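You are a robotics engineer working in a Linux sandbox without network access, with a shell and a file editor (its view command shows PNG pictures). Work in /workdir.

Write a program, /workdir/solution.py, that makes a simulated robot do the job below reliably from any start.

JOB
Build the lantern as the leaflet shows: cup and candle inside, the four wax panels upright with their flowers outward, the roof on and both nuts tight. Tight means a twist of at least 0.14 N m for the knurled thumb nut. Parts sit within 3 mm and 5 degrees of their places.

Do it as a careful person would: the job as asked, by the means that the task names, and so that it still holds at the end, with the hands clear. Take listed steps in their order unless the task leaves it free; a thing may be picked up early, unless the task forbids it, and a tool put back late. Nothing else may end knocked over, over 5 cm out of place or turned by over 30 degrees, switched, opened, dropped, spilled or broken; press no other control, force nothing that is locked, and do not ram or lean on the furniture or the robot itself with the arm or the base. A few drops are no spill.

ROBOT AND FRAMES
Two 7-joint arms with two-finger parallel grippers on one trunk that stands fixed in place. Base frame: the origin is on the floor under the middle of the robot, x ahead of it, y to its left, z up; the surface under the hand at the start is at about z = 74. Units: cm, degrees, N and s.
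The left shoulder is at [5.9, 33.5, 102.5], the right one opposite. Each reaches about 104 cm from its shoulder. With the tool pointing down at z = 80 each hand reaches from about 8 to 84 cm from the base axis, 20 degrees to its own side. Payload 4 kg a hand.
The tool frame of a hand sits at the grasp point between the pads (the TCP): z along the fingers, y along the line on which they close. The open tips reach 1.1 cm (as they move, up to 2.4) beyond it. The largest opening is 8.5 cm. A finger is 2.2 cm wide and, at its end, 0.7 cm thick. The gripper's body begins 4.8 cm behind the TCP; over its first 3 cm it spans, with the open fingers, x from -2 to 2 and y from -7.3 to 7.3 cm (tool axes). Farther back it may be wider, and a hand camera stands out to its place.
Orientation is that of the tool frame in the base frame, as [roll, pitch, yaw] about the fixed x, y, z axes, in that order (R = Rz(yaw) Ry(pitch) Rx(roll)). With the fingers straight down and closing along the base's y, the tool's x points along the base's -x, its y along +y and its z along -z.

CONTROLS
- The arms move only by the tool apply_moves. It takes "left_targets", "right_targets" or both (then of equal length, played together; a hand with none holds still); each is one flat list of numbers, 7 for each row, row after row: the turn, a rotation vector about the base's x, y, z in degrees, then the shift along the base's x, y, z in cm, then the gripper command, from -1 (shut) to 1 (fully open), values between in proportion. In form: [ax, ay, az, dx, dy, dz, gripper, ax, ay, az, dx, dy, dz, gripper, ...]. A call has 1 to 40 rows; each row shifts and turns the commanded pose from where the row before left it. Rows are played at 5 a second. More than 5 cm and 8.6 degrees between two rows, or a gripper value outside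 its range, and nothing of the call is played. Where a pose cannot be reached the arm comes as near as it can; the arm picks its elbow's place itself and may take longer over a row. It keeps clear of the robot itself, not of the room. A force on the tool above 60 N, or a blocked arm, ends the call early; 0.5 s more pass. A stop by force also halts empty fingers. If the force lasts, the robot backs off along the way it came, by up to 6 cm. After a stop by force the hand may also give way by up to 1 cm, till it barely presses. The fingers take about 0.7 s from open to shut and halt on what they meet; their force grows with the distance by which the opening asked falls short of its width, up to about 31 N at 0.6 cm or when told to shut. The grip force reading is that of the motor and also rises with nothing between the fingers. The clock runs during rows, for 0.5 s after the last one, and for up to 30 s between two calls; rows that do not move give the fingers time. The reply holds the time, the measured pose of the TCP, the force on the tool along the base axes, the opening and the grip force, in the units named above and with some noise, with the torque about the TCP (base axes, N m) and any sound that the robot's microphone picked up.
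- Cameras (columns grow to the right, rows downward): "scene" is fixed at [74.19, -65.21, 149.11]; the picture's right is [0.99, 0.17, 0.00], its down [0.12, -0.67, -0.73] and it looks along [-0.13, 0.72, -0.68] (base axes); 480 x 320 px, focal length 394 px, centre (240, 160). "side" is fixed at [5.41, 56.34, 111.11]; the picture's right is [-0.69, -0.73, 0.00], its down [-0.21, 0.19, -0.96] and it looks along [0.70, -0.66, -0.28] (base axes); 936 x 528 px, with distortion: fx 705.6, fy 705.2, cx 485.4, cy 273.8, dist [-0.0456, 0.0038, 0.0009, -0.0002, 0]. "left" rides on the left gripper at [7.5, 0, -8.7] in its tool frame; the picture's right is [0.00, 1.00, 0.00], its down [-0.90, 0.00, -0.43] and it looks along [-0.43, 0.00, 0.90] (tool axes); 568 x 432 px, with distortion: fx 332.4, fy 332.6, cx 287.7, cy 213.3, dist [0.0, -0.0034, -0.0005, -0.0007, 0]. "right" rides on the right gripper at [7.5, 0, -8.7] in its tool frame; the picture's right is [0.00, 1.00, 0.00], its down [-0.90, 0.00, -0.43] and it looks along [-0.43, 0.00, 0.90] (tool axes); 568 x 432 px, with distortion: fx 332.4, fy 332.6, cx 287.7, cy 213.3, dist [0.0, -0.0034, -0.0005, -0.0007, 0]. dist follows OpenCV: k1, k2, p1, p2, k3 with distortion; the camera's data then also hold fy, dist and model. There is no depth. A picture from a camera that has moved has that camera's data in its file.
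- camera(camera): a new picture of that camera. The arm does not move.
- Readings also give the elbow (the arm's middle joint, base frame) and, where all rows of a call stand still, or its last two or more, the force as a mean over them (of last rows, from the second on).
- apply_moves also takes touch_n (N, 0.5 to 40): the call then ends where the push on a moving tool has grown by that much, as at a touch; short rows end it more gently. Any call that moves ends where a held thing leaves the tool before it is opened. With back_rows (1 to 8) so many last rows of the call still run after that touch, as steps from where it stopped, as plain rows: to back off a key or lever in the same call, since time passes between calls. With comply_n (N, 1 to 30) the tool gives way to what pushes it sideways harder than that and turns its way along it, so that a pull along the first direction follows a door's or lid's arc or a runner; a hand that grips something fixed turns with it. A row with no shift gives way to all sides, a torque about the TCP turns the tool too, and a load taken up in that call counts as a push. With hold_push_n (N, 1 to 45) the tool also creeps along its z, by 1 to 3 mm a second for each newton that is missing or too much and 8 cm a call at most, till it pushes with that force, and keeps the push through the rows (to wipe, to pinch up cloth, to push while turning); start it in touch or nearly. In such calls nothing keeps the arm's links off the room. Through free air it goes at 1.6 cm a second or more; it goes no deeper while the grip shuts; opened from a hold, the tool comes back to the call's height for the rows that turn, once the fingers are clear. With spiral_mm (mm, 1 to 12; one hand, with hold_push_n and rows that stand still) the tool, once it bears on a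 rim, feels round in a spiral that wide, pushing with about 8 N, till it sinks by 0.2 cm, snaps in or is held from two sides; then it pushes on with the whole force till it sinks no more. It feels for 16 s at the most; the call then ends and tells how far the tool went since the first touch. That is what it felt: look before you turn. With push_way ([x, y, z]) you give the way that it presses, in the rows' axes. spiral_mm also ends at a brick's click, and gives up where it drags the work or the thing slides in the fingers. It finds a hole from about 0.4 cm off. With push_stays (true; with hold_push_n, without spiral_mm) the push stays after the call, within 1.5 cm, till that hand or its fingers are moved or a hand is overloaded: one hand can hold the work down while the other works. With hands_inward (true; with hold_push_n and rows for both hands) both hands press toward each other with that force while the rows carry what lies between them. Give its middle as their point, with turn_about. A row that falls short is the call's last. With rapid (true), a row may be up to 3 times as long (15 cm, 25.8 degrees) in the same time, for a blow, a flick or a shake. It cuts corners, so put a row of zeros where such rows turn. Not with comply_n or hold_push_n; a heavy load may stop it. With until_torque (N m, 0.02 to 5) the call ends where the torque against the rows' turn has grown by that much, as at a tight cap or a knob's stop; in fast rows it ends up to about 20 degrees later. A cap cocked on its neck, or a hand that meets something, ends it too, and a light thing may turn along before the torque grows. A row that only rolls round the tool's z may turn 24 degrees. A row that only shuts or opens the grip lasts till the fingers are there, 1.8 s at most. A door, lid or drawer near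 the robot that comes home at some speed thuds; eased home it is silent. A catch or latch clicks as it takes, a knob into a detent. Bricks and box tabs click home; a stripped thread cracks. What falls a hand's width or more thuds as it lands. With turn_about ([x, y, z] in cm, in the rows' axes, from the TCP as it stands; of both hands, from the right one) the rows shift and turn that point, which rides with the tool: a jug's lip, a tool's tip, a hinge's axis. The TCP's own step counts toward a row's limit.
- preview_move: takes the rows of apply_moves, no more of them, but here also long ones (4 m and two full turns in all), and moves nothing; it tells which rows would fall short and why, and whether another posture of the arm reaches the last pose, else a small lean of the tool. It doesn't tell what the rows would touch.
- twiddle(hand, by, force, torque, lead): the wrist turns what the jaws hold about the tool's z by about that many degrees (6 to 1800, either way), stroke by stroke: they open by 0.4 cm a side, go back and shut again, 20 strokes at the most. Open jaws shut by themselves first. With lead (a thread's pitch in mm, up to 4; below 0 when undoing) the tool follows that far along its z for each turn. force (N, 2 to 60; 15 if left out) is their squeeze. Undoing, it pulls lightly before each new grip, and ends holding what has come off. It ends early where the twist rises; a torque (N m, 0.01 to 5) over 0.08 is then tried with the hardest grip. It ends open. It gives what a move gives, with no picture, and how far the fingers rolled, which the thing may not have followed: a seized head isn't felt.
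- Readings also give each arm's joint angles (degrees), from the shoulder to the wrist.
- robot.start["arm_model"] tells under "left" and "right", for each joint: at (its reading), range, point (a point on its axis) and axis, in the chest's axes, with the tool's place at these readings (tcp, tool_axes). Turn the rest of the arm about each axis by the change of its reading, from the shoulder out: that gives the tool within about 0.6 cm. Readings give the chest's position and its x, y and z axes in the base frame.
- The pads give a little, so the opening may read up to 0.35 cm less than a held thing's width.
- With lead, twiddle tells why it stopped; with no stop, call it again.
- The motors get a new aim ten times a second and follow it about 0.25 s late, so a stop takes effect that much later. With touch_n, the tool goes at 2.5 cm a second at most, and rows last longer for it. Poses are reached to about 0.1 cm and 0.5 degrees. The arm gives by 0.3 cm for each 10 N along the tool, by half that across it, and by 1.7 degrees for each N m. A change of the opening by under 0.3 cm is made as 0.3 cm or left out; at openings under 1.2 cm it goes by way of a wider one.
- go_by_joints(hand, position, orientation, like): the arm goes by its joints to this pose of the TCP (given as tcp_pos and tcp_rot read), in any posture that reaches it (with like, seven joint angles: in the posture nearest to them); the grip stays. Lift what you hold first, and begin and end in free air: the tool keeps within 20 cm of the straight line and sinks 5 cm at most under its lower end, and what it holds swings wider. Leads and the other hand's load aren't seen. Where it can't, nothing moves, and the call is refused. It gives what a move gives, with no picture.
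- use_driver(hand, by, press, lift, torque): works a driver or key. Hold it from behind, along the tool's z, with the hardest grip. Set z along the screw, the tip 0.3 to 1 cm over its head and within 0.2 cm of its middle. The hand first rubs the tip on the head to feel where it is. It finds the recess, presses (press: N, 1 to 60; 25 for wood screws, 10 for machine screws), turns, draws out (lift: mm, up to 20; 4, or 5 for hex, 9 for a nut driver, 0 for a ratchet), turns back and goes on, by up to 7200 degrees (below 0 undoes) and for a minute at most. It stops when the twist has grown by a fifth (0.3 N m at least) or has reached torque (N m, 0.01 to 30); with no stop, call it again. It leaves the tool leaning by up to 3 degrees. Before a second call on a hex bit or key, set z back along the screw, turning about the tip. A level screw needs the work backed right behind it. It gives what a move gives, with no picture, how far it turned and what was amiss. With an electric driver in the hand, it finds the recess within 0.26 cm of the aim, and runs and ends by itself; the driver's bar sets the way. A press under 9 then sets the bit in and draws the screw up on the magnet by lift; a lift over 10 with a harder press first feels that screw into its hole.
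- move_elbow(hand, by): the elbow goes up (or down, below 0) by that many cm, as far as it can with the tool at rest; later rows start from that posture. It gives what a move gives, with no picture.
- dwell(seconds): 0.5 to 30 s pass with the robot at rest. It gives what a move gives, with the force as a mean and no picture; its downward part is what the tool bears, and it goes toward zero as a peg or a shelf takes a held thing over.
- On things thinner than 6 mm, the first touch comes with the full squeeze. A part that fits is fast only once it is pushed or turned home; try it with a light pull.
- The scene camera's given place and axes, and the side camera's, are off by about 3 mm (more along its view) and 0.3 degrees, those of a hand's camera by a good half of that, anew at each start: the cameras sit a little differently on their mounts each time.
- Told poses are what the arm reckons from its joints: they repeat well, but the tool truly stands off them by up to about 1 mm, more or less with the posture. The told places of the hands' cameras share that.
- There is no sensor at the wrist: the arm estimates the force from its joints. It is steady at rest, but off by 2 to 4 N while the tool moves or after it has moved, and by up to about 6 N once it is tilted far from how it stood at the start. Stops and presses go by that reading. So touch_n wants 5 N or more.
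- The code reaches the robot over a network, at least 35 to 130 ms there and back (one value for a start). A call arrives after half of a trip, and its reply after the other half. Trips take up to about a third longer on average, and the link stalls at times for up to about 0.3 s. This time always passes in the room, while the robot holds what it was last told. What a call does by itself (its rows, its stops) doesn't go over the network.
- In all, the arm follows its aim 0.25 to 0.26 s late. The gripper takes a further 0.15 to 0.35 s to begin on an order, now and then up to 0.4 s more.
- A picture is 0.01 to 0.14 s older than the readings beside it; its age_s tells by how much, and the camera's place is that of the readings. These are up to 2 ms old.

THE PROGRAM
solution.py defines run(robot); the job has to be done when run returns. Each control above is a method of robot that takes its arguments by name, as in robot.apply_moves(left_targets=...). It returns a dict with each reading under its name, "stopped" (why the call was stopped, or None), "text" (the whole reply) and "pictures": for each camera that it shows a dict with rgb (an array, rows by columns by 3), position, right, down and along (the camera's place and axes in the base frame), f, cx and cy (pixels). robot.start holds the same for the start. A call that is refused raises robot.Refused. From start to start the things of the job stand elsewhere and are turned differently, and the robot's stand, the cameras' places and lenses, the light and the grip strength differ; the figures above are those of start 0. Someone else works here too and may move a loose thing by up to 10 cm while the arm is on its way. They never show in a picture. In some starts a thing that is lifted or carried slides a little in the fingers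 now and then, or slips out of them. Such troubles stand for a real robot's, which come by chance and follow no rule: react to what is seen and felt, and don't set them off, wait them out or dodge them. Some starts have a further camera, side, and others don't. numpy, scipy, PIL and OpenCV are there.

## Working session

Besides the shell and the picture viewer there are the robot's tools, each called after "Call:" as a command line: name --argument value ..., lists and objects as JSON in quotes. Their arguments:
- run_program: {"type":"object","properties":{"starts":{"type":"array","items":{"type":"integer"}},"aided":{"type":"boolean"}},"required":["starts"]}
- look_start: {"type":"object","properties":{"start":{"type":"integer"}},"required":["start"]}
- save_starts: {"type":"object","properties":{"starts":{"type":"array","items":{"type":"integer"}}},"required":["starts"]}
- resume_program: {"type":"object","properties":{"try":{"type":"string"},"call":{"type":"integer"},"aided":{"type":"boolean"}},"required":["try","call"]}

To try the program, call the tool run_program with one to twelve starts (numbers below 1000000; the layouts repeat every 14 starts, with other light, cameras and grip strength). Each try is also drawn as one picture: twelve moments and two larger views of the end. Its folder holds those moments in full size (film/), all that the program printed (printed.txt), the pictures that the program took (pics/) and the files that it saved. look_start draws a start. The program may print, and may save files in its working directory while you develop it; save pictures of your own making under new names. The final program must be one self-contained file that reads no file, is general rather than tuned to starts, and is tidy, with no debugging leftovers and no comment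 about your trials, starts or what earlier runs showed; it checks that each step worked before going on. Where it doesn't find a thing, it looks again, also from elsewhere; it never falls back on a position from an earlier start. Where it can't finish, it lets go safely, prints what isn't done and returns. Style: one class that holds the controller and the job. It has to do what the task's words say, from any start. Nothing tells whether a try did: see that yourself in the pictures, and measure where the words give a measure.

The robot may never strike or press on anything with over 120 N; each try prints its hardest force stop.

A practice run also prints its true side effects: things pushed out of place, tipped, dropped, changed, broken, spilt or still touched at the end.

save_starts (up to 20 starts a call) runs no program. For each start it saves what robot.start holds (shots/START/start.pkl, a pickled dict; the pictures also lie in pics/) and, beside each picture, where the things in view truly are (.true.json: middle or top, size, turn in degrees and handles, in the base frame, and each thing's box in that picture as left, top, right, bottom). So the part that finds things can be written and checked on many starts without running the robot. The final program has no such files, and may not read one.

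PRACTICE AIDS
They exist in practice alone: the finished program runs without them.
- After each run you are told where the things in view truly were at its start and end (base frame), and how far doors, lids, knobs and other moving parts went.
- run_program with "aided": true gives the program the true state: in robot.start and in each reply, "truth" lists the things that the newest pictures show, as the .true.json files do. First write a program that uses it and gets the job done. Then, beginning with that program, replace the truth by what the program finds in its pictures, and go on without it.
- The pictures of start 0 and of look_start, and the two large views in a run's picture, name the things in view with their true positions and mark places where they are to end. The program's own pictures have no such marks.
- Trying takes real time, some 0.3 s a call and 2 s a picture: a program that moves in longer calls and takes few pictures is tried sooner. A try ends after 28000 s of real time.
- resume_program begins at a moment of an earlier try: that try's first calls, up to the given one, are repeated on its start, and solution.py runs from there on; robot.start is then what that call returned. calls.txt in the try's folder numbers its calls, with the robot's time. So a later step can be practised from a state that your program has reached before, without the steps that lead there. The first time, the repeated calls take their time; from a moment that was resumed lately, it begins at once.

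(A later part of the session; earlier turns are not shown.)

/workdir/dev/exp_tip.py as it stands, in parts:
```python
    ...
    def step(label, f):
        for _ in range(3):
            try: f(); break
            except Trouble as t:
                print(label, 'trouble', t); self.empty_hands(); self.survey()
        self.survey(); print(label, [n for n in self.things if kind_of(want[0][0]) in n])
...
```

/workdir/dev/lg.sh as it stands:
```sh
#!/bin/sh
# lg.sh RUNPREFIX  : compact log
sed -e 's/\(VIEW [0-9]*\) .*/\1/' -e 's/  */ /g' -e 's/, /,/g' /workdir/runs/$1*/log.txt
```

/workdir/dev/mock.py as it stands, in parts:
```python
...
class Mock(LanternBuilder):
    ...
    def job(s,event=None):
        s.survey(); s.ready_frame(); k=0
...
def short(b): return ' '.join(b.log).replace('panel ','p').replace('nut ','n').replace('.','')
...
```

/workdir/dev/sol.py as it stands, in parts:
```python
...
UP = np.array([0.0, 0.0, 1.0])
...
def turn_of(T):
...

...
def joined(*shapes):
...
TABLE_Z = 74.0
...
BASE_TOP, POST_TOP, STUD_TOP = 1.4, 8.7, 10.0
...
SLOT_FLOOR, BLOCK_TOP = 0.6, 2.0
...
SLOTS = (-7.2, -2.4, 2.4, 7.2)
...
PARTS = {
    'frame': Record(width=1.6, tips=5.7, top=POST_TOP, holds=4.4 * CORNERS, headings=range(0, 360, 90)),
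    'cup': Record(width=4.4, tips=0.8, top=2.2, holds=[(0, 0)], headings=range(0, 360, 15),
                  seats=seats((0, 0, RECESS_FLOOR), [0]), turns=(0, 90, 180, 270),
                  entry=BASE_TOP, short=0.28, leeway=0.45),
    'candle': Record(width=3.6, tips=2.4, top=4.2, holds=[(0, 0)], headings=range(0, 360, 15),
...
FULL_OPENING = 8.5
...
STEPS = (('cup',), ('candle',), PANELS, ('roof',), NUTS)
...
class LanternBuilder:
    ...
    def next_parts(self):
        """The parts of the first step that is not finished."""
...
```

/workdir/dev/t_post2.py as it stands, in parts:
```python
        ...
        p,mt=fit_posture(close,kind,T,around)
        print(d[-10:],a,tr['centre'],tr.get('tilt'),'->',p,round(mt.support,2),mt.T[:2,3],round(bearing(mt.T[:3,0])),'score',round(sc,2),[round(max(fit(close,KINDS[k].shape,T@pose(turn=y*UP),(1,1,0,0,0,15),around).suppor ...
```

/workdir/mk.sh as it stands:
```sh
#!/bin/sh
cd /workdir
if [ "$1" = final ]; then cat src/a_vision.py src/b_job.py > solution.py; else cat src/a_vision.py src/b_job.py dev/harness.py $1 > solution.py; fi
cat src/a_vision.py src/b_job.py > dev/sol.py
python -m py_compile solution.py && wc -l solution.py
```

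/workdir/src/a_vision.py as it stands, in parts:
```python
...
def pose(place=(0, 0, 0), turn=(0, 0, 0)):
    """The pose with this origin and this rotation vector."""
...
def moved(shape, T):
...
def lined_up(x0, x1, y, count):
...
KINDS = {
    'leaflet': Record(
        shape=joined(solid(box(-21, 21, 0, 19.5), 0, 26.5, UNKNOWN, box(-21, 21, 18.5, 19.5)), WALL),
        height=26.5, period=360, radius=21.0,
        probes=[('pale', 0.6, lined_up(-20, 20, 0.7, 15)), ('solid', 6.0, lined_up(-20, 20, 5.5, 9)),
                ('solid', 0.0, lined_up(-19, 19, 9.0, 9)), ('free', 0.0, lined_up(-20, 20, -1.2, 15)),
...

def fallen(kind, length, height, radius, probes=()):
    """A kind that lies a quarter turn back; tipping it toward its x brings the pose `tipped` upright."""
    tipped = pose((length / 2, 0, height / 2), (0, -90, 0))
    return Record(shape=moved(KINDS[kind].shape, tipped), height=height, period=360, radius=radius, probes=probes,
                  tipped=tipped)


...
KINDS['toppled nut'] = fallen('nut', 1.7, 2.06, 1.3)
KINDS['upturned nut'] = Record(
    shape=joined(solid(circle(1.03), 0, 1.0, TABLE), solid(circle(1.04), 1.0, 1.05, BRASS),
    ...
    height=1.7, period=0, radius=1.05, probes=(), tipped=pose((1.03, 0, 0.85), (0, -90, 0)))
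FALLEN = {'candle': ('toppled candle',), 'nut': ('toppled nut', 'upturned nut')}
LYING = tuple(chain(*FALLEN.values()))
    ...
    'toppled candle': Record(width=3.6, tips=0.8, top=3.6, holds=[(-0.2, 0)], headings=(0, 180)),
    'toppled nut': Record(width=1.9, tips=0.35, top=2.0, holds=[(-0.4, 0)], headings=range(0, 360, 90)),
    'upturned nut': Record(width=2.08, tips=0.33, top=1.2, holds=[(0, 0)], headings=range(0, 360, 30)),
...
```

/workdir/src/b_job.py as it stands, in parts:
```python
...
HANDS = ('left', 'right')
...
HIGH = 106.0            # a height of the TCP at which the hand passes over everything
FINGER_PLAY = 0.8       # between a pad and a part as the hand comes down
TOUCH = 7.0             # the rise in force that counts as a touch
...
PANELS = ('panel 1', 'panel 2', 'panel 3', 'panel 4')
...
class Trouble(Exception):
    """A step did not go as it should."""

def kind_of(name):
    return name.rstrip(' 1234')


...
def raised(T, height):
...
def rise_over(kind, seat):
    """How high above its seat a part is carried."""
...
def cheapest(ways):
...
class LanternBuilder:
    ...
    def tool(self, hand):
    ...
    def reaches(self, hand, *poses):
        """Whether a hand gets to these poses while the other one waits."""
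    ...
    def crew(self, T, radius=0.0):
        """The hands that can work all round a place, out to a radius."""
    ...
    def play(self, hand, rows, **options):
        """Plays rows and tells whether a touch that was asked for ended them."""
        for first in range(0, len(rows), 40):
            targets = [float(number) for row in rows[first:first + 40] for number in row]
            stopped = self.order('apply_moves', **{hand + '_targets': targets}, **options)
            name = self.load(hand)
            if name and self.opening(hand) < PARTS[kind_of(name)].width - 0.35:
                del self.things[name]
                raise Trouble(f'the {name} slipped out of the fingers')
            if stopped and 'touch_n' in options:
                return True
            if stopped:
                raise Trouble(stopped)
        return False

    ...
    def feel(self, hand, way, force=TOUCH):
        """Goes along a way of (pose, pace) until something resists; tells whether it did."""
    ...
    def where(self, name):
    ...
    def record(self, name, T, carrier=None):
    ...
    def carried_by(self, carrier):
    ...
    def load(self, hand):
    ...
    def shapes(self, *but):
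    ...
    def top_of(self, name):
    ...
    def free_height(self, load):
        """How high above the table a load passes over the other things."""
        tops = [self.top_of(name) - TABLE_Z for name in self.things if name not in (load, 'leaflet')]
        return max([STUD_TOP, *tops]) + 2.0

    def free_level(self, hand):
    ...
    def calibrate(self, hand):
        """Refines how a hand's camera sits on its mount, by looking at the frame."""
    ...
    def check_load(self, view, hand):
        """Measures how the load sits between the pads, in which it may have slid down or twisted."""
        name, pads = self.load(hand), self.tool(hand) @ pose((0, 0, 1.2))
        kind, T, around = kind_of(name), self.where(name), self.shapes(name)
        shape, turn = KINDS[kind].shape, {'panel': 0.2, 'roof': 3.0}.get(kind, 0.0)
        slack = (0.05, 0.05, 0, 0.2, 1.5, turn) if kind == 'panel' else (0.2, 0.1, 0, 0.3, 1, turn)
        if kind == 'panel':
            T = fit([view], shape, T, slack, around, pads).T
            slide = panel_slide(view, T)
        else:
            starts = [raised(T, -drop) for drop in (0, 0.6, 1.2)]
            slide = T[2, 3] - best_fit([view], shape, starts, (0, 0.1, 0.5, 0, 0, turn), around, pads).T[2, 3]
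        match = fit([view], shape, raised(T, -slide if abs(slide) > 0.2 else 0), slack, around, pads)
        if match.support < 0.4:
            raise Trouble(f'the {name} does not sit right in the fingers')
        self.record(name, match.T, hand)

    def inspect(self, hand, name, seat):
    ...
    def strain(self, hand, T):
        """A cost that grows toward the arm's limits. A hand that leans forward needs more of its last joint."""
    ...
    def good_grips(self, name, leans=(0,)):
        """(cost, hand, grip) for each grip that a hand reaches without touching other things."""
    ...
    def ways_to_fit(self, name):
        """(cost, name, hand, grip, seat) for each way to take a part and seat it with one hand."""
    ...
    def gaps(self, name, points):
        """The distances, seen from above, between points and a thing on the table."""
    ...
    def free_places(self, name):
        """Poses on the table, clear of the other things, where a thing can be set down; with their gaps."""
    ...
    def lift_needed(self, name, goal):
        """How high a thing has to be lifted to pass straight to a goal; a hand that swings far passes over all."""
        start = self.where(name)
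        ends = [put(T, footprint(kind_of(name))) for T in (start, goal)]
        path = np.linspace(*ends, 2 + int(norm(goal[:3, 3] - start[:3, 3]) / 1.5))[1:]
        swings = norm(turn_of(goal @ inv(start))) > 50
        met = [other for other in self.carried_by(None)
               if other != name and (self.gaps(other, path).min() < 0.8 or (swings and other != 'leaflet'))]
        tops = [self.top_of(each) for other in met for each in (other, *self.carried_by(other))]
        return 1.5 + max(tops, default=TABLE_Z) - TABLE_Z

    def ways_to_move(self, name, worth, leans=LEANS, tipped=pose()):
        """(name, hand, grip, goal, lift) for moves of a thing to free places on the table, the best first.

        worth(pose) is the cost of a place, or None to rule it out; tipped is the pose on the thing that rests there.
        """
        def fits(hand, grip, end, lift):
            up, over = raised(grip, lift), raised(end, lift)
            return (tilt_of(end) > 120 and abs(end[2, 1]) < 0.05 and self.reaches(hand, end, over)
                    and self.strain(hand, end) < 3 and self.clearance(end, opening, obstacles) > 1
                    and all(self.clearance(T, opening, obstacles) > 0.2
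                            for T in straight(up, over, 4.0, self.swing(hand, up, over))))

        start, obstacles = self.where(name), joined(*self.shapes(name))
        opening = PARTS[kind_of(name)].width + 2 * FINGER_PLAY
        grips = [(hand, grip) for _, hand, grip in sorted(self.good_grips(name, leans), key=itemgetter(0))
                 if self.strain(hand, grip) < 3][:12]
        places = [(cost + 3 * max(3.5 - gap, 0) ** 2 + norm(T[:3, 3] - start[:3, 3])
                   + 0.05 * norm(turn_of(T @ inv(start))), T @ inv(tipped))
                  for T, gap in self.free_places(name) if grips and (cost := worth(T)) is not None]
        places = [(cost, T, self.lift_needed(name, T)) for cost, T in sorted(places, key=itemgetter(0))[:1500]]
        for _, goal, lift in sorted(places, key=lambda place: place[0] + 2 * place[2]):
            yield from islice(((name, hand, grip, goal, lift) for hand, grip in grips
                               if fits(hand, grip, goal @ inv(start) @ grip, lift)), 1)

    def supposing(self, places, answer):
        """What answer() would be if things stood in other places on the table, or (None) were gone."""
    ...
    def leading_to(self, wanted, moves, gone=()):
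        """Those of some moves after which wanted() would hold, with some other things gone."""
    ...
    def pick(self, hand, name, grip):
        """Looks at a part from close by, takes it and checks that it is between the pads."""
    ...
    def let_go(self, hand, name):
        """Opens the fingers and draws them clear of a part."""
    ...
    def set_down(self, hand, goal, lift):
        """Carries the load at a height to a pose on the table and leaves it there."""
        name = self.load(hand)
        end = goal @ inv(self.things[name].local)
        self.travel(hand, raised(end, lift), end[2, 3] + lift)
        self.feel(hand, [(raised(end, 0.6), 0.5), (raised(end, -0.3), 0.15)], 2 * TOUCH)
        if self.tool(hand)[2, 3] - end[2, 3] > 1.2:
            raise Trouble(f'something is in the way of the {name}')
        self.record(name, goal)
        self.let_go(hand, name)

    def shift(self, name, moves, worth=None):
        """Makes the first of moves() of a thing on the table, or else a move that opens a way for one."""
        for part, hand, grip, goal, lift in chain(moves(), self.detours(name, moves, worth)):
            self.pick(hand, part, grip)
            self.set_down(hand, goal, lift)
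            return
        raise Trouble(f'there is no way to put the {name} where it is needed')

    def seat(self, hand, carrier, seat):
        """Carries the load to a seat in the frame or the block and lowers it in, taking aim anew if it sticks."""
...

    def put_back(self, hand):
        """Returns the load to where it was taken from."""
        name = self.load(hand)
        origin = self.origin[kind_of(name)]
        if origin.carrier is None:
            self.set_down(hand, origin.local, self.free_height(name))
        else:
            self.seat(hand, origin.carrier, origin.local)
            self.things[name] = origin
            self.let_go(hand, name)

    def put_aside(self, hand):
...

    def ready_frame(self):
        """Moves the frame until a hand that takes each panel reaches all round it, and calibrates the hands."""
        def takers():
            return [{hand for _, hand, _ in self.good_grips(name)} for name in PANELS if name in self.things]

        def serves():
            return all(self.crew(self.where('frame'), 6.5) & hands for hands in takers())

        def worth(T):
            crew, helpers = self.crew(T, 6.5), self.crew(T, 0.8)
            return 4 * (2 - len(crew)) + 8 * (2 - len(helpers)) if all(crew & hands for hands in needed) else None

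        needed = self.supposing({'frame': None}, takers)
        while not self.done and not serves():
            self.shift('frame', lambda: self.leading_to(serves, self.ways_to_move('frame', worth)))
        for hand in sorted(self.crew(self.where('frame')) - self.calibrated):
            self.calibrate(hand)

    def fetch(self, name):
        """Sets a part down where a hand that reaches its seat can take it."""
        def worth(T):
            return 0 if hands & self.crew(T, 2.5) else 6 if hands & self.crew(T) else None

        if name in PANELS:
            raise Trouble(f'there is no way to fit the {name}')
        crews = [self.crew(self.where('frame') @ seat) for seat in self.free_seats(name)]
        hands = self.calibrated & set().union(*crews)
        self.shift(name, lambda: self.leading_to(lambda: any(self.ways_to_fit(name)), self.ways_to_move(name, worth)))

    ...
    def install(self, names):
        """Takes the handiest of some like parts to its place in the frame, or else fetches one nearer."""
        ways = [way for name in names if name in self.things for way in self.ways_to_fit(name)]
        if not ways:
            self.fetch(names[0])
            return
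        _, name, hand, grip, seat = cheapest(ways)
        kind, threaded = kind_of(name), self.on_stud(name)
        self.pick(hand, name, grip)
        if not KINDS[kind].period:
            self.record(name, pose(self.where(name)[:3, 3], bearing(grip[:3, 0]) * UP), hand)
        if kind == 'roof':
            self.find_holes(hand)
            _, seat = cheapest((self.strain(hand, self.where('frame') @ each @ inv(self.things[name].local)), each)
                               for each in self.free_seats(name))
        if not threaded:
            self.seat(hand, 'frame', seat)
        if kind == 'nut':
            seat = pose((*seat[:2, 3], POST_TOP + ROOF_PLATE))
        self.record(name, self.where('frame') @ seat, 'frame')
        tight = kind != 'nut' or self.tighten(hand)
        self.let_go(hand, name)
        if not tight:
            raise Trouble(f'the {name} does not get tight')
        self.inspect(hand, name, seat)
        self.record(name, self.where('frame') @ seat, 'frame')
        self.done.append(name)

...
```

```bash
cd /workdir && python - <<'E'
import re
a=open('src/a_vision.py').read()
old=a[a.index('def fallen('):a.index("KINDS['upturned nut']")]
new='''def fallen(kind, foot, angle, height, radius, probes=()):
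    """A kind that lies back by an angle, its foot at (x, z); tipping it toward x brings the pose `tipped` upright."""
    tipped = pose((foot[0], 0, foot[1]), (0, -angle, 0))
    return Record(shape=moved(KINDS[kind].shape, tipped), height=height, period=360, radius=radius, probes=probes,
                  tipped=tipped)


# A part that has fallen over counts as a kind of its own. The wick tells which way a candle lies.
# A leaning nut rests on its collar and its knurl. An upturned nut shows its bore, and its side mirrors the table.
KINDS['toppled candle'] = fallen('candle', (2.1, 1.8), 90, 3.6, 3.0, [('timber', 1.8, lined_up(-3.1, -2.5, 0, 4))])
KINDS['toppled nut'] = fallen('nut', (0.85, 1.03), 90, 2.06, 1.3)
KINDS['leaning nut'] = fallen('nut', (0.7, 0.48), 51, 2.25, 1.3)
'''
a=a.replace(old,new)
a=a.replace("'nut': ('toppled nut', 'upturned nut')}","'nut': ('leaning nut', 'toppled nut', 'upturned nut')}")
a=a.replace("""    'toppled nut': Record(width=1.9""","""    'leaning nut': Record(width=2.08, tips=0.35, top=2.0, holds=[(-0.3, 0)], headings=(0, 180)),
    'toppled nut': Record(width=1.9""")
open('src/a_vision.py','w').write(a)
E
./mk.sh; cd dev; time python t_post2.py 021_start257 020_start245 016 017 018 019 2>&1 | tail -30; ls ../runs | sed 's/_.*//' | uniq -c | tr '\n' ' '
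```

```text
1575 solution.py
017_start2 19 [61.0, 33.0, 74.8] 0 -> nut 0.83 [60.978 33.07 ] 2 score 1.02 [np.float64(0.83), np.float64(0.63), np.float64(0.58), np.float64(0.37)]
017_start2 43 [61.0, 32.9, 74.8] 0 -> nut 0.81 [61.023 32.933] 5 score 1.02 [np.float64(0.81), np.float64(0.63), np.float64(0.61), np.float64(0.44)]
017_start2 82 [63.1, -15.1, 76.7] 0 -> candle 0.91 [ 63.056 -15.   ] 2 score 1.01 [np.float64(0.91), np.float64(0.2)]
017_start2 90 [59.1, -9.0, 76.7] 0 -> candle 0.89 [59.034 -8.939] 1 score 0.99 [np.float64(0.89), np.float64(0.2)]
017_start2 99 [63.1, -14.1, 76.7] 0 -> candle 0.96 [ 63.032 -14.018] 1 score 1.01 [np.float64(0.96), np.float64(0.21)]
017_start5 16 [57.7, -21.9, 74.8] 0 -> nut 0.85 [ 57.735 -21.945] 0 score 1.02 [np.float64(0.85), np.float64(0.73), np.float64(0.63), np.float64(0.35)]
017_start5 19 [36.7, -2.3, 75.1] 90 -> toppled nut 0.82 [36.703 -2.301] -107 score 1.01 [np.float64(0.6), np.float64(0.61), np.float64(0.82), np.float64(0.28)]
017_start5 28 [57.8, -22.0, 74.8] 0 -> nut 0.85 [ 57.819 -21.951] -1 score 1.02 [np.float64(0.85), np.float64(0.74), np.float64(0.63), np.float64(0.36)]
017_start7 24 [70.8, -4.2, 75.0] 90 -> toppled nut 0.92 [70.821 -4.152] 80 score 0.98 [np.float64(0.82), np.float64(0.82), np.float64(0.92), np.float64(0.4)]
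017_start7 50 [92.3, 4.7, 74.8] 0 -> nut 0.92 [92.244  4.712] 1 score 0.93 [np.float64(0.92), np.float64(0.81), np.float64(0.88), np.float64(0.18)]
017_start7 53 [75.1, -22.9, 74.8] 180 -> upturned nut 0.91 [ 75.073 -22.931] -5 score 0.94 [np.float64(0.69), np.float64(0.61), np.float64(0.59), np.float64(0.91)]
017_start7 94 [56.1, 6.5, 76.7] 0 -> candle 0.91 [56.08   6.487] -1 score 0.98 [np.float64(0.91), np.float64(0.17)]
18_start11 17 [69.2, -8.1, 74.8] 0 -> nut 0.83 [69.172 -8.082] 4 score 1.02 [np.float64(0.83), np.float64(0.6), np.float64(0.59), np.float64(0.33)]
18_start11 20 [71.1, -2.8, 75.0] 90 -> toppled nut 0.7 [71.073 -2.834] 69 score 1.0 [np.float64(0.56), np.float64(0.51), np.float64(0.7), np.float64(0.25)]
18_start11 72 [71.0, -2.9, 74.8] 0 -> nut 0.83 [71.003 -2.877] -3 score 1.02 [np.float64(0.83), np.float64(0.63), np.float64(0.6), np.float64(0.35)]
18_start11 93 [57.8, -16.6, 75.8] 90 -> toppled candle 0.81 [ 58.379 -16.473] 15 score 0.98 [np.float64(0.19), np.float64(0.81)]
18_start11 104 [58.1, -15.9, 76.7] 0 -> candle 0.89 [ 58.073 -15.904] -7 score 1.0 [np.float64(0.89), np.float64(0.17)]
18_start19 12 [57.7, -21.9, 74.8] 0 -> nut 0.88 [ 57.734 -21.91 ] -1 score 1.02 [np.float64(0.88), np.float64(0.72), np.float64(0.65), np.float64(0.37)]
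18_start19 15 [34.8, 4.0, 74.8] 0 -> nut 0.81 [34.884  4.026] -5 score 1.02 [np.float64(0.81), np.float64(0.64), np.float64(0.58), np.float64(0.3)]
18_start19 26 [66.0, 32.7, 74.8] 0 -> nut 0.73 [65.994 32.825] 7 score 1.02 [np.float64(0.73), np.float64(0.54), np.float64(0.5), np.float64(0.29)]
18_start19 43 [60.4, -24.6, 75.0] 90 -> toppled nut 0.79 [ 60.371 -24.609] -124 score 1.0 [np.float64(0.6), np.float64(0.61), np.float64(0.79), np.float64(0.29)]
18_start19 57 [61.0, -25.0, 74.8] 180 -> upturned nut 0.85 [ 61.005 -25.013] 2 score 0.95 [np.float64(0.72), np.float64(0.61), np.float64(0.59), np.float64(0.85)]
18_start19 111 [65.4, -22.1, 74.8] 180 -> upturned nut 0.89 [ 65.418 -22.045] 0 score 0.96 [np.float64(0.72), np.float64(0.59), np.float64(0.61), np.float64(0.89)]
018_start2 18 [65.1, 5.2, 74.8] 0 -> nut 0.89 [65.16   5.288] -6 score 1.02 [np.float64(0.89), np.float64(0.7), np.float64(0.63), np.float64(0.39)]
018_start2 21 [62.0, 36.1, 74.8] 0 -> nut 0.8 [62.056 36.133] 0 score 1.02 [np.float64(0.8), np.float64(0.65), np.float64(0.63), np.float64(0.43)]
018_start2 35 [59.9, 25.9, 75.1] 90 -> toppled nut 0.77 [59.888 26.016] 126 score 1.0 [np.float64(0.55), np.float64(0.55), np.float64(0.77), np.float64(0.29)]
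Traceback (most recent call last):
  File "/workdir/dev/t_post2.py", line 10, in <module>
    tr=min([t for t in e['truth'] if kind in t['name'] and 'cup' not in t['name']],key=lambda t:norm(np.array(t['centre'][:2])-c))
ValueError: min() iterable argument is empty
      1 002       1 003       1 004      12 006       1 007       1 008       4 009       2 010       1 011       1 012       1 013       6 014      12 015       2 016       3 017       4 018      12 019      12 020      12 021       1 022 
real	2m8.496s
user	2m19.546s
sys	0m1.404s
```

```bash
cd /workdir/dev; sed -i 's/round(max(fit(close/round(float(max(fit(close/; s/period or 1,30)),2) for k/period or 1,30))),2) for k/' t_post2.py; python t_post2.py 021_start257 020_start245 2>&1 | tail -12 | cut -c1-170
```

```text
1_start257 94 [70.0, -15.7, 75.0] 51 -> leaning nut 0.87 [ 70.029 -15.633] -112 score 1.01 [0.72, 0.87, 0.62, 0.3]
0_start245 74 [69.3, 25.3, 75.1] 90 -> toppled nut 0.75 [69.248 25.411] 95 score 1.01 [0.58, 0.55, 0.75, 0.28]
0_start245 83 [65.3, 35.8, 75.1] 90 -> toppled nut 0.67 [65.248 35.875] 47 score 1.01 [0.55, 0.54, 0.67, 0.25]
0_start245 92 [65.0, 36.0, 74.8] 0 -> nut 0.83 [64.968 36.074] 0 score 1.02 [0.83, 0.63, 0.62, 0.41]
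```

```bash
cd /workdir && python - <<'E'
b=open('src/b_job.py').read()
def rep(old,new):
    global b
    assert b.count(old)==1,(b.count(old),old)
    b=b.replace(old,new)
rep('''FINGER_PLAY = 0.8 ''','''LOW_LIFT = 1.5          # of a thing that is moved over free table
FINGER_PLAY = 0.8 ''')
rep('''        """How high above the table a load passes over the other things."""
        tops = [self.top_of(name) - TABLE_Z for name in self.things if name not in (load, 'leaflet')]
        return max([STUD_TOP, *tops]) + 2.0
''','''        """How high a load is carried: over the other things, but the frame low, as it would swing in the fingers."""
        tops = [self.top_of(name) - TABLE_Z for name in self.things if name not in (load, 'leaflet')]
        return LOW_LIFT if load == 'frame' else max([STUD_TOP, *tops]) + 2.0
''')
rep('''        swings = norm(turn_of(goal @ inv(start))) > 50
        met = [other for other in self.carried_by(None)
               if other != name and (self.gaps(other, path).min() < 0.8 or (swings and other != 'leaflet'))]
        tops = [self.top_of(each) for other in met for each in (other, *self.carried_by(other))]
        return 1.5 + max(tops, default=TABLE_Z) - TABLE_Z
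''','''        swings = norm(turn_of(goal @ inv(start))) > 50
        met = [other for other in self.carried_by(None)
               if other != name and (self.gaps(other, path).min() < 0.8 or (swings and other != 'leaflet'))]
        tops = [self.top_of(each) for other in met for each in (other, *self.carried_by(other))]
        return LOW_LIFT + max(tops, default=TABLE_Z) - TABLE_Z
''')
rep('''        places = [(cost, T, self.lift_needed(name, T)) for cost, T in sorted(places, key=itemgetter(0))[:1500]]
''','''        places = [(cost, T, lift) for cost, T in sorted(places, key=itemgetter(0))[:1500]
                  if (lift := self.lift_needed(name, T)) <= highest]
''')
rep('''        start, obstacles = self.where(name), joined(*self.shapes(name))
        opening = PARTS[kind_of(name)].width + 2 * FINGER_PLAY
        grips = [(hand''','''        start, obstacles = self.where(name), joined(*self.shapes(name))
        opening, highest = PARTS[kind_of(name)].width + 2 * FINGER_PLAY, self.free_height(name)
        grips = [(hand''')
rep('''        self.feel(hand, [(raised(end, 0.6), 0.5), (raised(end, -0.3), 0.15)], 2 * TOUCH)
''','''        self.feel(hand, [(raised(end, 0.6), 0.5), (raised(end, -0.3), 0.15)], TOUCH * (4 if name == 'frame' else 2))
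''')
rep('''        name = self.load(hand)
        places = [(-gap, T) for T, gap in self.free_places(name)
                  if hand in self.crew(T) and norm((T - self.tool(hand))[:2, 3]) > 8]
        if not places:
            raise Trouble(f'there is no free place for the {name}')
        self.set_down(hand, cheapest(places)[1], self.free_height(name))
''','''        name = self.load(hand)
        lift = self.free_height(name)
        for T, _ in sorted(self.free_places(name), key=itemgetter(1), reverse=True):
            if hand in self.crew(T) and norm((T - self.tool(hand))[:2, 3]) > 8 and self.lift_needed(name, T) <= lift:
                self.set_down(hand, T, lift)
                return
        raise Trouble(f'there is no free place for the {name}')
''')
rep('''        if match.support < 0.4:
            raise Trouble(f'the {name} does not sit right in the fingers')
        self.record(name, match.T, hand)
''','''        if match.support >= 0.4:
            self.record(name, match.T, hand)
        elif match.count > 40:
            raise Trouble(f'the {name} does not sit right in the fingers')
''')
open('src/b_job.py','w').write(b)
E
./mk.sh; cd dev; (python mock.py 2>&1 | cut -c1-200) ; grep -h -B1 -A8 "> seat" ../runs/020*/log.txt ../runs/021*/log.txt | grep "fit \(nut\|cup\|candle\|roof\|panel\)" | awk '{k=$2; n=$6; if(!(k in lo)||n<lo[k])lo[k]=n; if(n>hi[k])hi[k]=n; c[k]++; if(n<=40)f[k]++} END{for(k in c) print k,c[k],lo[k],hi[k],f[k]}'
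```

```text
1579 solution.py
0 ok 2.2 frame:l ->[61  7]l2 cup:r s1 candle:r s1 p1:l s0 p4:l s0 p2:l s0 p3:l s1 roof:r ->[ 70 -15]l2 roof:r s2 n1:l s0 n2:r ->[67 -7]l2 n2:r s0 {}
1 ok 2.0 frame:l ->[58 -1]l2 cup:r s0 candle:r ->[ 69 -13]l2 candle:r s0 p1:l s0 p2:r s0 p3:l s1 p4:l s0 roof:r ->[ 69 -13]l3 roof:r s0 n2:l s0 n1:r ->[ 71 -20]l2 n1:r s1 {}
2 ok 1.8 cup:l s0 candle:r s0 p1:l s0 p2:l s0 p3:l s0 p4:l s1 roof:r ->[68 -9]l2 roof:r s0 n1:l s0 n2:l ->[65  6]l2 n2:l s0 {}
3 ok 2.0 frame:r ->[59  0]l2 cup:r s0 candle:l ->[68  8]l2 candle:l s0 p1:l s0 p2:l s0 p3:l s1 p4:l s0 roof:r ->[ 70 -14]l2 roof:r s0 n2:l s0 n1:l s1 {}
4 ok 2.2 frame:l ->[63 10]l2 cup:r ->[60 -5]l2 cup:l s0 candle:r ->[61 -4]l2 candle:l s0 p1:l s0 p2:l s0 p3:l s2 p4:l s0 roof:r ->[58 -7]l2 roof:l s0 n2:l s0 n1:r ->[58 -8]l2 n1:l s1 {}
5 ok 1.1 cup:r ->[ 70 -16]l2 cup:r s0 candle:r ->[ 69 -12]l2 candle:r s0 p2:l s0 p1:l s0 p3:r s0 p4:r s0 roof:r s0 n1:r s0 n2:r s1 {}
6 ok 0.9 cup:r s0 candle:r s0 p1:l s0 p2:l s0 p3:l s0 p4:l s0 roof:r ->[ 69 -12]l2 roof:r s1 n2:r s0 n1:r s2 {}
7 ok 1.8 frame:l ->[66 13]l2 cup:l s0 candle:l s0 p4:l s0 p1:l s0 p2:l s0 p3:l s2 roof:r ->[59 -4]l3 roof:l s0 n1:r ->[65  1]l2 n1:l s0 n2:r ->[64 -1]l2 n2:l s0 {}
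8 ok 1.7 frame:l ->[58  1]l2 cup:l s0 candle:r s0 p2:l s0 p1:l s0 p3:l s0 p4:l s0 roof:r ->[ 70 -14]l2 roof:r s0 n1:l s0 n2:l s1 {}
9 ok 2.2 frame:r ->[44 -7]l2 cup:r s0 candle:l s0 p1:l s0 p2:r s0 p3:l s0 p4:l s0 roof:r ->[ 70 -15]l2 roof:r s0 n1:r s0 n2:r s0 {}
10 ok 1.4 frame:l ->[65 12]l2 cup:l s0 candle:r ->[59 -7]l2 candle:l s0 p1:l s0 p2:l s0 p3:l s2 p4:l s0 roof:r ->[60 -5]l2 roof:l s0 n1:l s0 n2:r ->[64  0]l2 n2:l s2 {}
11 ok 1.2 frame:l ->[61  4]l2 cup:r ->[ 69 -15]l2 cup:r s0 candle:r s0 p3:l s0 p4:r s0 p1:l s0 p2:l s1 roof:r s1 n2:r s0 n1:l s0 {}
12 ok 1.6 frame:l ->[61  4]l2 cup:r ->[ 72 -24]l2 cup:r s0 candle:l s0 p1:l s0 p2:l s0 p3:l s0 p4:l s1 roof:l ->[70 16]l2 roof:l s0 n1:r s0 n2:r ->[57 -9]l2 n2:l s0 {}
13 ok 1.0 cup:r ->[67 -7]l2 cup:r s0 candle:r s0 p1:r s0 p2:r s0 p3:r s0 p4:r s0 roof:r s0 n2:l s0 n1:l ->[61  4]l2 n1:r s0 {}
nut 160 17 102 23
panel 160 85 103 
candle 80 93 119 
cup 80 84 133 
roof 139 109 441 
```

```bash
cd /workdir/dev; (timeout 560 python mock4.py 0 60 > /tmp/m4a.txt 2>&1 &) ; timeout 560 python mock4.py 60 60 > /tmp/m4b.txt 2>&1; sleep 20; cut -c1-260 /tmp/m4a.txt /tmp/m4b.txt
```

```text
2 there is no way to put the frame where it is needed lea[84 10] blo[56  5] fra[ 69 -17] roo[82 -3] cup[60 23] can[35 10] nut[60 -4] nut[71 -3]  {}
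4 there is no way to put the frame where it is needed lea[85 18] blo[59  5] fra[73 -2] roo[91 -2] cup[ 83 -18] can[ 56 -13] nut[63 27] nut[52 17]  {}
7 there is no way to put the frame where it is needed lea[87 23] blo[55  8] fra[71 -5] roo[ 86 -10] cup[61 25] can[ 75 -23] nut[49 22] nut[64 20]  {}
10 there is no way to put the frame where it is needed lea[79 22] blo[56  6] fra[75 -3] roo[ 77 -21] cup[79 13] can[66 -8] nut[ 90 -12] nut[57 29]  {}
15 ok lea[83  7] blo[49  4] fra[72 -1] roo[ 64 -22] cup[54 -5] can[58 23] nut[38  5] nut[80 -8]  {'load-leaflet@panel 2': 0.3}
36 there is no way to put the frame where it is needed lea[82 18] blo[57 11] fra[63 -2] roo[ 76 -12] cup[54 -9] can[48  1] nut[90 -0] nut[66 21]  {}
40 there is no way to put the frame where it is needed lea[74 24] blo[58  4] fra[74 -5] roo[ 68 -19] cup[49 11] can[56 21] nut[65 19] nut[62 24]  {}
44 there is no way to put the frame where it is needed lea[84 10] blo[57  6] fra[ 69 -24] roo[67 -3] cup[51 28] can[ 80 -17] nut[42 15] nut[ 61 -17]  {}
bad 8 of 60
62 there is no way to put the frame where it is needed lea[72 13] blo[55  9] fra[74 -3] roo[ 66 -16] cup[67  5] can[ 70 -30] nut[53 25] nut[ 88 -15]  {}
63 there is no way to put the frame where it is needed lea[87 23] blo[59 12] fra[70 -6] roo[89  0] cup[ 77 -20] can[52 21] nut[ 81 -16] nut[53 -5]  {}
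66 there is no way to put the frame where it is needed lea[79 22] blo[57  5] fra[73 -4] roo[ 82 -17] cup[70 25] can[ 58 -10] nut[47 17] nut[ 92 -12]  {}
82 there is no way to put the frame where it is needed lea[74 24] blo[58  8] fra[ 75 -19] roo[73 -2] cup[42 17] can[68 24] nut[38  2] nut[62 -5]  {}
91 there is no way to put the frame where it is needed lea[87 23] blo[56  9] fra[ 74 -13] roo[87 -2] cup[81 10] can[65 30] nut[69 17] nut[ 72 -24]  {}
102 there is no way to put the frame where it is needed lea[85 18] blo[56  9] fra[ 76 -15] roo[63 -3] cup[74  5] can[87 -1] nut[73 20] nut[37 10]  {}
105 there is no way to put the frame where it is needed lea[87 23] blo[53  9] fra[69  1] roo[ 80 -14] cup[ 73 -21] can[87 -4] nut[49 25] nut[70 19]  {}
119 there is no way to put the frame where it is needed lea[87 23] blo[56  6] fra[ 73 -16] roo[89  0] cup[70  3] can[39 15] nut[82 -9] nut[55 26]  {}
bad 8 of 60
```

```bash
cd /workdir && python - <<'E'
b=open('src/b_job.py').read()
def rep(old,new):
    global b
    assert b.count(old)==1,(b.count(old),old)
    b=b.replace(old,new)
rep('''def kind_of(name):''','''class NoWay(Trouble):
    """The planning found no way to do a step."""


def kind_of(name):''')
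rep("raise Trouble(f'there is no way to put the {name} where it is needed')","raise NoWay(f'there is no way to put the {name} where it is needed')")
rep("raise Trouble(f'there is no free place for the {name}')","raise NoWay(f'there is no free place for the {name}')")
old=b[b.index('    def ready_frame(self):'):b.index('    def fetch(self, name):')]
rep(old,'''    def place_frame(self, passing_on):
        """Moves the frame until a hand that takes each panel reaches all round it.

        With passing_on, one panel that both hands take will do, as the others can go by way of its slot.
        """
        def takers():
            hands = [{hand for _, hand, _ in self.good_grips(name)} for name in PANELS if name in self.things]
            return [set(HANDS)] if passing_on and set(HANDS) in hands else hands

        def serves():
            return all(self.crew(self.where('frame'), 6.5) & hands for hands in takers())

        def worth(T):
            crew, helpers = self.crew(T, 6.5), self.crew(T, 0.8)
            return 4 * (2 - len(crew)) + 8 * (2 - len(helpers)) if all(crew & hands for hands in needed) else None

        needed = self.supposing({'frame': None}, takers)
        while not self.done and not serves():
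            self.shift('frame', lambda: self.leading_to(serves, self.ways_to_move('frame', worth)))

    def ready_frame(self):
        """Brings the frame within reach while it is empty, and calibrates the hands that reach it."""
        try:
            self.place_frame(passing_on=False)
        except NoWay:
            self.place_frame(passing_on=True)
        for hand in sorted(self.crew(self.where('frame')) - self.calibrated):
            self.calibrate(hand)

    def pass_on(self, name):
        """Moves a panel to an empty slot of the block from which the other hand can fit it."""
        grips = sorted(self.good_grips(name), key=itemgetter(0))
        taken = np.array([self.things[other].local[1, 3] for other in self.carried_by('block')])
        slots = [pose((0, y, SLOT_FLOOR), turn * UP) for y in SLOTS for turn in (0, 180) if all(abs(taken - y) > 2)]
        for (_, hand, grip), slot in product(grips, slots):
            goal = self.where('block') @ slot
            end = goal @ inv(self.where(name)) @ grip
            if (self.reaches(hand, end, raised(end, rise_over('panel', slot))) and self.strain(hand, end) < 3
                    and self.supposing({name: goal}, lambda: any(self.ways_to_fit(name)))):
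                self.pick(hand, name, grip)
                self.slot_in(hand, slot)
                return
        raise NoWay(f'there is no way to fit the {name}')

''')
rep('''        if name in PANELS:
            raise Trouble(f'there is no way to fit the {name}')
''','')
rep('''        if not ways:
            self.fetch(names[0])
            return
''','''        if not ways:
            bring_nearer = self.pass_on if names[0] in PANELS else self.fetch
            bring_nearer(names[0])
            return
''')
rep('''        """Takes the handiest of some like parts to its place in the frame, or else fetches one nearer."""''','''        """Takes the handiest of some like parts to its place in the frame, or else brings one nearer."""''')
rep('''    def put_back(self, hand):''','''    def slot_in(self, hand, slot):
        """Leaves the held panel in a slot of the block."""
        name = self.load(hand)
        self.seat(hand, 'block', slot)
        self.things[name] = Record(carrier='block', local=slot)
        self.let_go(hand, name)

    def put_back(self, hand):''')
rep('''            self.seat(hand, origin.carrier, origin.local)
            self.things[name] = origin
            self.let_go(hand, name)
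''','''            self.slot_in(hand, origin.local)
''')
open('src/b_job.py','w').write(b)
E
./mk.sh; cd dev; cat mock5.py | head -20; (timeout 560 python mock4.py 0 60 > /tmp/m4a.txt 2>&1 &) ; timeout 560 python mock4.py 60 60 > /tmp/m4b.txt 2>&1; sleep 25; cut -c1-330 /tmp/m4a.txt /tmp/m4b.txt
```

```text
1613 solution.py
from mock4 import *
for k in map(int,sys.argv[1:]):
    b=make(k); t=time.process_time()
    try: b.job(); r='ok'
    except Trouble as e: r=str(e)
    print(k,r,round(time.process_time()-t,1),short(b),b.warn,flush=True)
15 ok lea[83  7] blo[49  4] fra[72 -1] roo[ 64 -22] cup[54 -5] can[58 23] nut[38  5] nut[80 -8]  {'load-leaflet@panel 2': 0.3}
bad 1 of 60
bad 0 of 60
```

```bash
cd /workdir/dev; cat > t_pass.py <<'E'
from mock import *
def rf(self):
    self.place_frame(True)
    for hand in sorted(self.crew(self.where('frame')) - self.calibrated): self.calibrate(hand)
Mock.ready_frame=rf
po=Mock.pass_on
def p(s,n): s.log.append('PASS'); po(s,n)
Mock.pass_on=p
for n in range(14):
    b=Mock(n,np.random.default_rng(0))
    tk=[''.join(sorted({h[0] for _,h,_ in b.good_grips(p)})) for p in PANELS]
    try: b.job(); r='ok'
    except Trouble as e: r=str(e)
    print(n,tk,r,b.calibrated,short(b)[:130],b.warn)
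E
python t_pass.py; grep -n "^41[0-9] \|^40[0-9] " ../runs/021_start257/calls.txt | head -30 | tr '\n' ';'; sh lg.sh 021_start257 | grep -n "^ *[>!<]\|^ #4[01]" | sed -n '/#400/,/#416/p' | cut -c1-150
```

```text
0 ['l', 'l', 'l', 'l'] ok {'left', 'right'} frame:l ->[61  7]l2 cup:r s1 candle:r s1 p1:l s0 p4:l s0 p2:l s0 p3:l s1 roof:r ->[ 70 -15]l2 roof:r s1 n1:l s0 n2:r ->[67 -7]l2 n {}
1 ['lr', 'lr', 'l', 'l'] ok {'left', 'right'} frame:l ->[58 -1]l2 cup:r s0 candle:r ->[ 69 -13]l2 candle:r s0 p4:l s0 p1:l s0 p2:l s0 p3:l s1 roof:r ->[ 69 -13]l3 roof:r s0 n2: {}
2 ['lr', 'lr', 'lr', 'l'] ok {'left', 'right'} cup:l s0 candle:r s0 p4:l s0 p2:l s0 p1:l s0 p3:r s0 roof:r ->[68 -9]l2 roof:r s0 n1:l s0 n2:l ->[65  6]l2 n2:l s0 {}
3 ['lr', 'l', 'l', 'l'] ok {'left', 'right'} frame:r ->[59  0]l2 cup:r s0 candle:l ->[68  8]l2 candle:l s0 p4:l s0 p1:l s0 p2:l s0 p3:l s1 roof:r ->[ 70 -14]l2 roof:r s0 n2:l  {}
4 ['l', 'l', 'l', 'l'] ok {'left'} frame:l ->[63 10]l2 cup:r ->[60 -5]l2 cup:l s0 candle:r ->[61 -4]l2 candle:l s0 p4:l s0 p1:l s0 p2:l s0 p3:l s2 roof:r ->[58 -7]l2 {}
5 ['lr', 'lr', 'lr', 'lr'] ok {'left', 'right'} cup:r ->[ 70 -16]l2 cup:r s0 candle:r ->[ 69 -12]l2 candle:r s0 p1:l s0 p4:l s0 p2:r s0 p3:r s0 roof:r s0 n1:r s0 n2:r s1 {}
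6 ['lr', 'lr', 'l', 'l'] ok {'left', 'right'} cup:r s0 candle:r s0 p4:l s0 p1:l s0 p2:l s0 p3:l s1 roof:r ->[ 69 -12]l2 roof:r s0 n2:r s0 n1:r s2 {}
7 ['l', 'l', 'l', 'l'] ok {'left'} frame:l ->[66 13]l2 cup:l s0 candle:l s0 p4:l s0 p1:l s0 p2:l s0 p3:l s2 roof:r ->[59 -4]l3 roof:l s0 n1:r ->[65  1]l2 n1:l s0 n2: {}
8 ['l', 'l', 'l', 'l'] ok {'left', 'right'} frame:l ->[58  1]l2 cup:l s0 candle:r s0 p1:l s0 p4:l s0 p2:l s0 p3:l s1 roof:r ->[ 70 -14]l2 roof:r s0 n1:l s0 n2:l s1 {}
9 ['lr', 'lr', 'l', 'l'] ok {'right'} cup:r s0 candle:r s0 p1:r s0 p2:r s0 PASS p3:l s3 p3:r s0 PASS p4:l s0 p4:r s2 roof:r ->[ 71 -10]l2 roof:r s0 n2:r s0 n1:r s0 {}
10 ['l', 'l', 'l', 'l'] ok {'left'} frame:l ->[65 12]l2 cup:l s0 candle:r ->[59 -7]l2 candle:l s0 p4:l s0 p1:l s0 p2:l s0 p3:l s2 roof:r ->[60 -5]l2 roof:l s0 n1:l s0 {}
11 ['lr', 'lr', 'lr', 'lr'] ok {'left', 'right'} frame:l ->[61  4]l2 cup:r ->[ 69 -15]l2 cup:r s0 candle:r s0 p3:l s0 p4:l s0 p1:r s0 p2:l s1 roof:r s1 n2:r s0 n1:l s0 {}
12 ['lr', 'l', 'l', 'l'] ok {'left', 'right'} frame:l ->[61  4]l2 cup:r ->[ 72 -24]l2 cup:r s0 candle:l s0 p4:l s0 p1:l s0 p2:l s0 p3:l s1 roof:l ->[70 16]l2 roof:l s0 n1:r s0  {}
13 ['lr', 'lr', 'lr', 'lr'] ok {'left', 'right'} cup:r ->[67 -7]l2 cup:r s0 candle:r s0 p1:r s0 p4:r s0 p2:r s0 p3:r s0 roof:r s0 n2:l s0 n1:l ->[61  4]l2 n1:r s0 {}
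400:400 852.3 s apply_moves;401:401 853.5 s apply_moves;402:402 855.0 s apply_moves;403:403 858.7 s apply_moves;404:404 861.1 s apply_moves;405:405 861.2 s camera;406:406 863.6 s apply_moves;407:407 863.8 s camera;408:408 867.0 s apply_moves;409:409 868.8 s apply_moves;410:410 871.2 s apply_moves;411:411 871.3 s camera;412:412 874.2 s apply_moves;413:413 874.3 s camera;414:414 880.9 s apply_moves;415:415 881.0 s camera;416:416 885.2 s apply_moves;417:417 885.4 s camera;418:418 889.8 s apply_moves;419:419 889.9 s camera;721: #400 apply r n1 t852.3 p[70.09,-15.09,76.93] r[180.0,0.0,-15.2] F[1.1,3.6,-0.1] w3.67 g0.0 J3,7 3.3,-29.1 
722: #401 apply r n1 t853.5 p[70.09,-15.09,76.94] r[180.0,0.0,-15.2] F[1.0,3.7,-0.3] w2.07 g28.3 J3,7 3.3,-29.1 
723: > seat right frame <[-4.6 -4.6 9.6] y180.0 t0.0>
724: #402 apply r n16 t855.0 p[70.04,-15.07,86.24] r[180.0,0.0,-15.2] F[2.0,-0.3,-0.3] w0.0 g22.8 J3,7 3.5,-29.4 stopped in row 5 (right hand): the he
725: ! seat: the nut 1 slipped out of the fingers
726: ! install: the nut 1 slipped out of the fingers
727: > survey
728: #403 apply r n15 t858.7 p[46.86,-33.51,104.0] r[179.9,0.1,-0.2] F[0.8,0.9,0.2] w0.0 g22.0 J3,7 1.2,0.9 
729: #404 apply l n9 t861.1 p[52.05,13.98,106.01] r[-179.8,-12.0,-23.2] F[-0.3,-0.7,0.1] w8.52 g0.0 J3,7 -14.2,-3.7 
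730: #405 VIEW 90
731: #406 apply l n9 t863.6 p[72.59,11.94,106.01] r[179.6,-24.9,-17.9] F[-1.6,-0.7,0.9] w8.52 g0.1 J3,7 -10.4,-3.3 
732: #407 VIEW 91
733: #408 apply l n13 t867.0 p[46.92,33.45,104.02] r[-180.0,-0.1,0.3] F[1.2,1.7,1.9] w8.52 g0.0 J3,7 -4.8,-0.7 
734: #409 apply r n1 t868.8 p[46.88,-33.49,103.99] r[179.9,0.1,-0.2] F[0.6,0.9,-0.5] w8.52 g0.1 J3,7 1.2,0.8 
735: #410 apply r n9 t871.2 p[54.0,-14.0,106.01] r[-179.9,-12.0,22.1] F[2.4,1.1,-0.3] w8.52 g0.1 J3,7 -8.2,-1.9 
736: #411 VIEW 92
737: #412 apply r n11 t874.2 p[79.25,-13.89,106.0] r[-179.9,-25.2,15.1] F[2.4,1.7,-0.8] w8.52 g0.1 J3,7 -4.1,-0.5 
738: #413 VIEW 93
741: > find_dropped 4 recs nut 1
742: #414 apply r n22 t880.9 p[70.01,-15.57,90.97] r[-180.0,0.2,-104.2] F[1.4,1.1,0.4] w8.52 g0.1 J3,7 11.8,-115.2 
743: #415 VIEW 94
744: #416 apply r n18 t885.2 p[70.01,-15.56,90.93] r[179.8,-0.1,15.5] F[1.4,0.1,-0.3] w8.52 g0.0 J3,7 -8.2,-2.6 
```

```bash
cd /workdir/dev; cat > mkresume.py <<'E'
"""mkresume.py RUN VIEW -> dev/exp_resume.py : builder state at a logged view, for resume_program"""
from rv import *
run,k=sys.argv[1],int(sys.argv[2]); e=load(run)[k]; n=int(run.split('start')[1])%14
st=pickle.load(open(f'/workdir/shots/{n}/start.pkl','rb'))
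L=lambda T:np.round(T,5).tolist()
things={a:L(T) for a,T in e['things'].items()}
open('/workdir/dev/exp_resume.py','w').write(f'''

_init0 = LanternBuilder.__init__
def _init(self, robot):
    robot.start = {{'chest position': {st['chest position']}, 'arm_model': {st['arm_model']}, **robot.start}}
    _init0(self, robot)
    things, carriers = {things}, {e['carriers']}
    for n in sorted(things, key=lambda n: carriers[n] is not None): self.record(n, np.array(things[n]), carriers[n])
    self.mount = {{h: np.array(T) for h, T in { {h:L(T) for h,T in e['mount'].items()} }.items()}}
    self.calibrated = self.crew(self.where('frame'))
    self.done = [n for step in STEPS for n in step if carriers.get(n) == 'frame']
    self.origin = {{kind_of(n): Record(carrier=None, local=pose()) for n in self.done + self.next_parts()}}
    self.finger_order = {{h: 2 * self.opening(h) / FULL_OPENING - 1.01 for h in HANDS}}
    self.finger_order = {{h: float(np.clip(v, -1, 0.99)) for h, v in self.finger_order.items()}}
LanternBuilder.__init__ = _init
''')
print(e['call'],e['carriers'])
E
python mkresume.py 021_start257 90; cd ..; ./mk.sh dev/exp_resume.py
```

```text
405 {'frame': None, 'cup': 'frame', 'candle': 'frame', 'panel 3': 'frame', 'panel 4': 'frame', 'panel 2': 'frame', 'panel 1': 'frame', 'leaflet': None, 'block': None, 'roof': 'frame', 'nut 2': 'frame'}
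1628 solution.py
```

Call:
resume_program --try "021_start257" --call 403 --aided true

```text
start 257: the program ran to its end; ended at 1264 s after 106 calls; force stops 0; side effects: none; picture: runs/023_start257/film.png
truly, at the start (base frame, cm): lantern frame middle [58.8, -5.4, 79.0], turned 166.0 degrees; candle cup middle [74.8, -13.4, 75.1], turned -21.0 degrees; votive candle middle [81.3, -10.0, 76.7], turned 125.0 degrees; flower wax panel middle [42.1, 5.1, 78.2], turned -62.0 degrees; flower wax panel middle [46.4, 7.4, 78.2], turned -62.0 degrees; flower wax panel middle [50.6, 9.6, 78.2], turned -62.0 degrees; flower wax panel middle [54.9, 11.8, 78.2], turned -62.0 degrees; lantern roof middle [70.9, -33.4, 76.3], turned -38.0 degrees; knurled thumb nut middle [57.7, -21.9, 74.8], turned 84.0 degrees; knurled thumb nut middle [36.5, -2.3, 74.8], turned 171.0 degrees; slotted panel block middle [48.5, 8.5, 75.0], turned -62.0 degrees
truly, at the end (base frame, cm): lantern frame middle [60.2, -3.6, 79.0], turned -164.0 degrees; candle cup middle [60.3, -3.6, 76.0], turned 54.0 degrees; votive candle middle [60.4, -3.6, 77.8], turned -178.0 degrees; flower wax panel middle [59.0, 0.6, 79.0], turned -164.0 degrees; flower wax panel middle [56.0, -4.9, 79.0], turned -74.0 degrees; flower wax panel middle [61.4, -7.8, 79.0], turned 16.0 degrees; flower wax panel middle [64.5, -2.4, 79.0], turned 106.0 degrees; lantern roof middle [60.3, -3.6, 85.0], turned 16.0 degrees; knurled thumb nut middle [57.0, -9.3, 83.8], turned 43.0 degrees; knurled thumb nut middle [63.4, 2.0, 83.8], turned -58.0 degrees; slotted panel block middle [48.4, 8.4, 75.0], turned -62.0 degrees
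The lantern is built.
```

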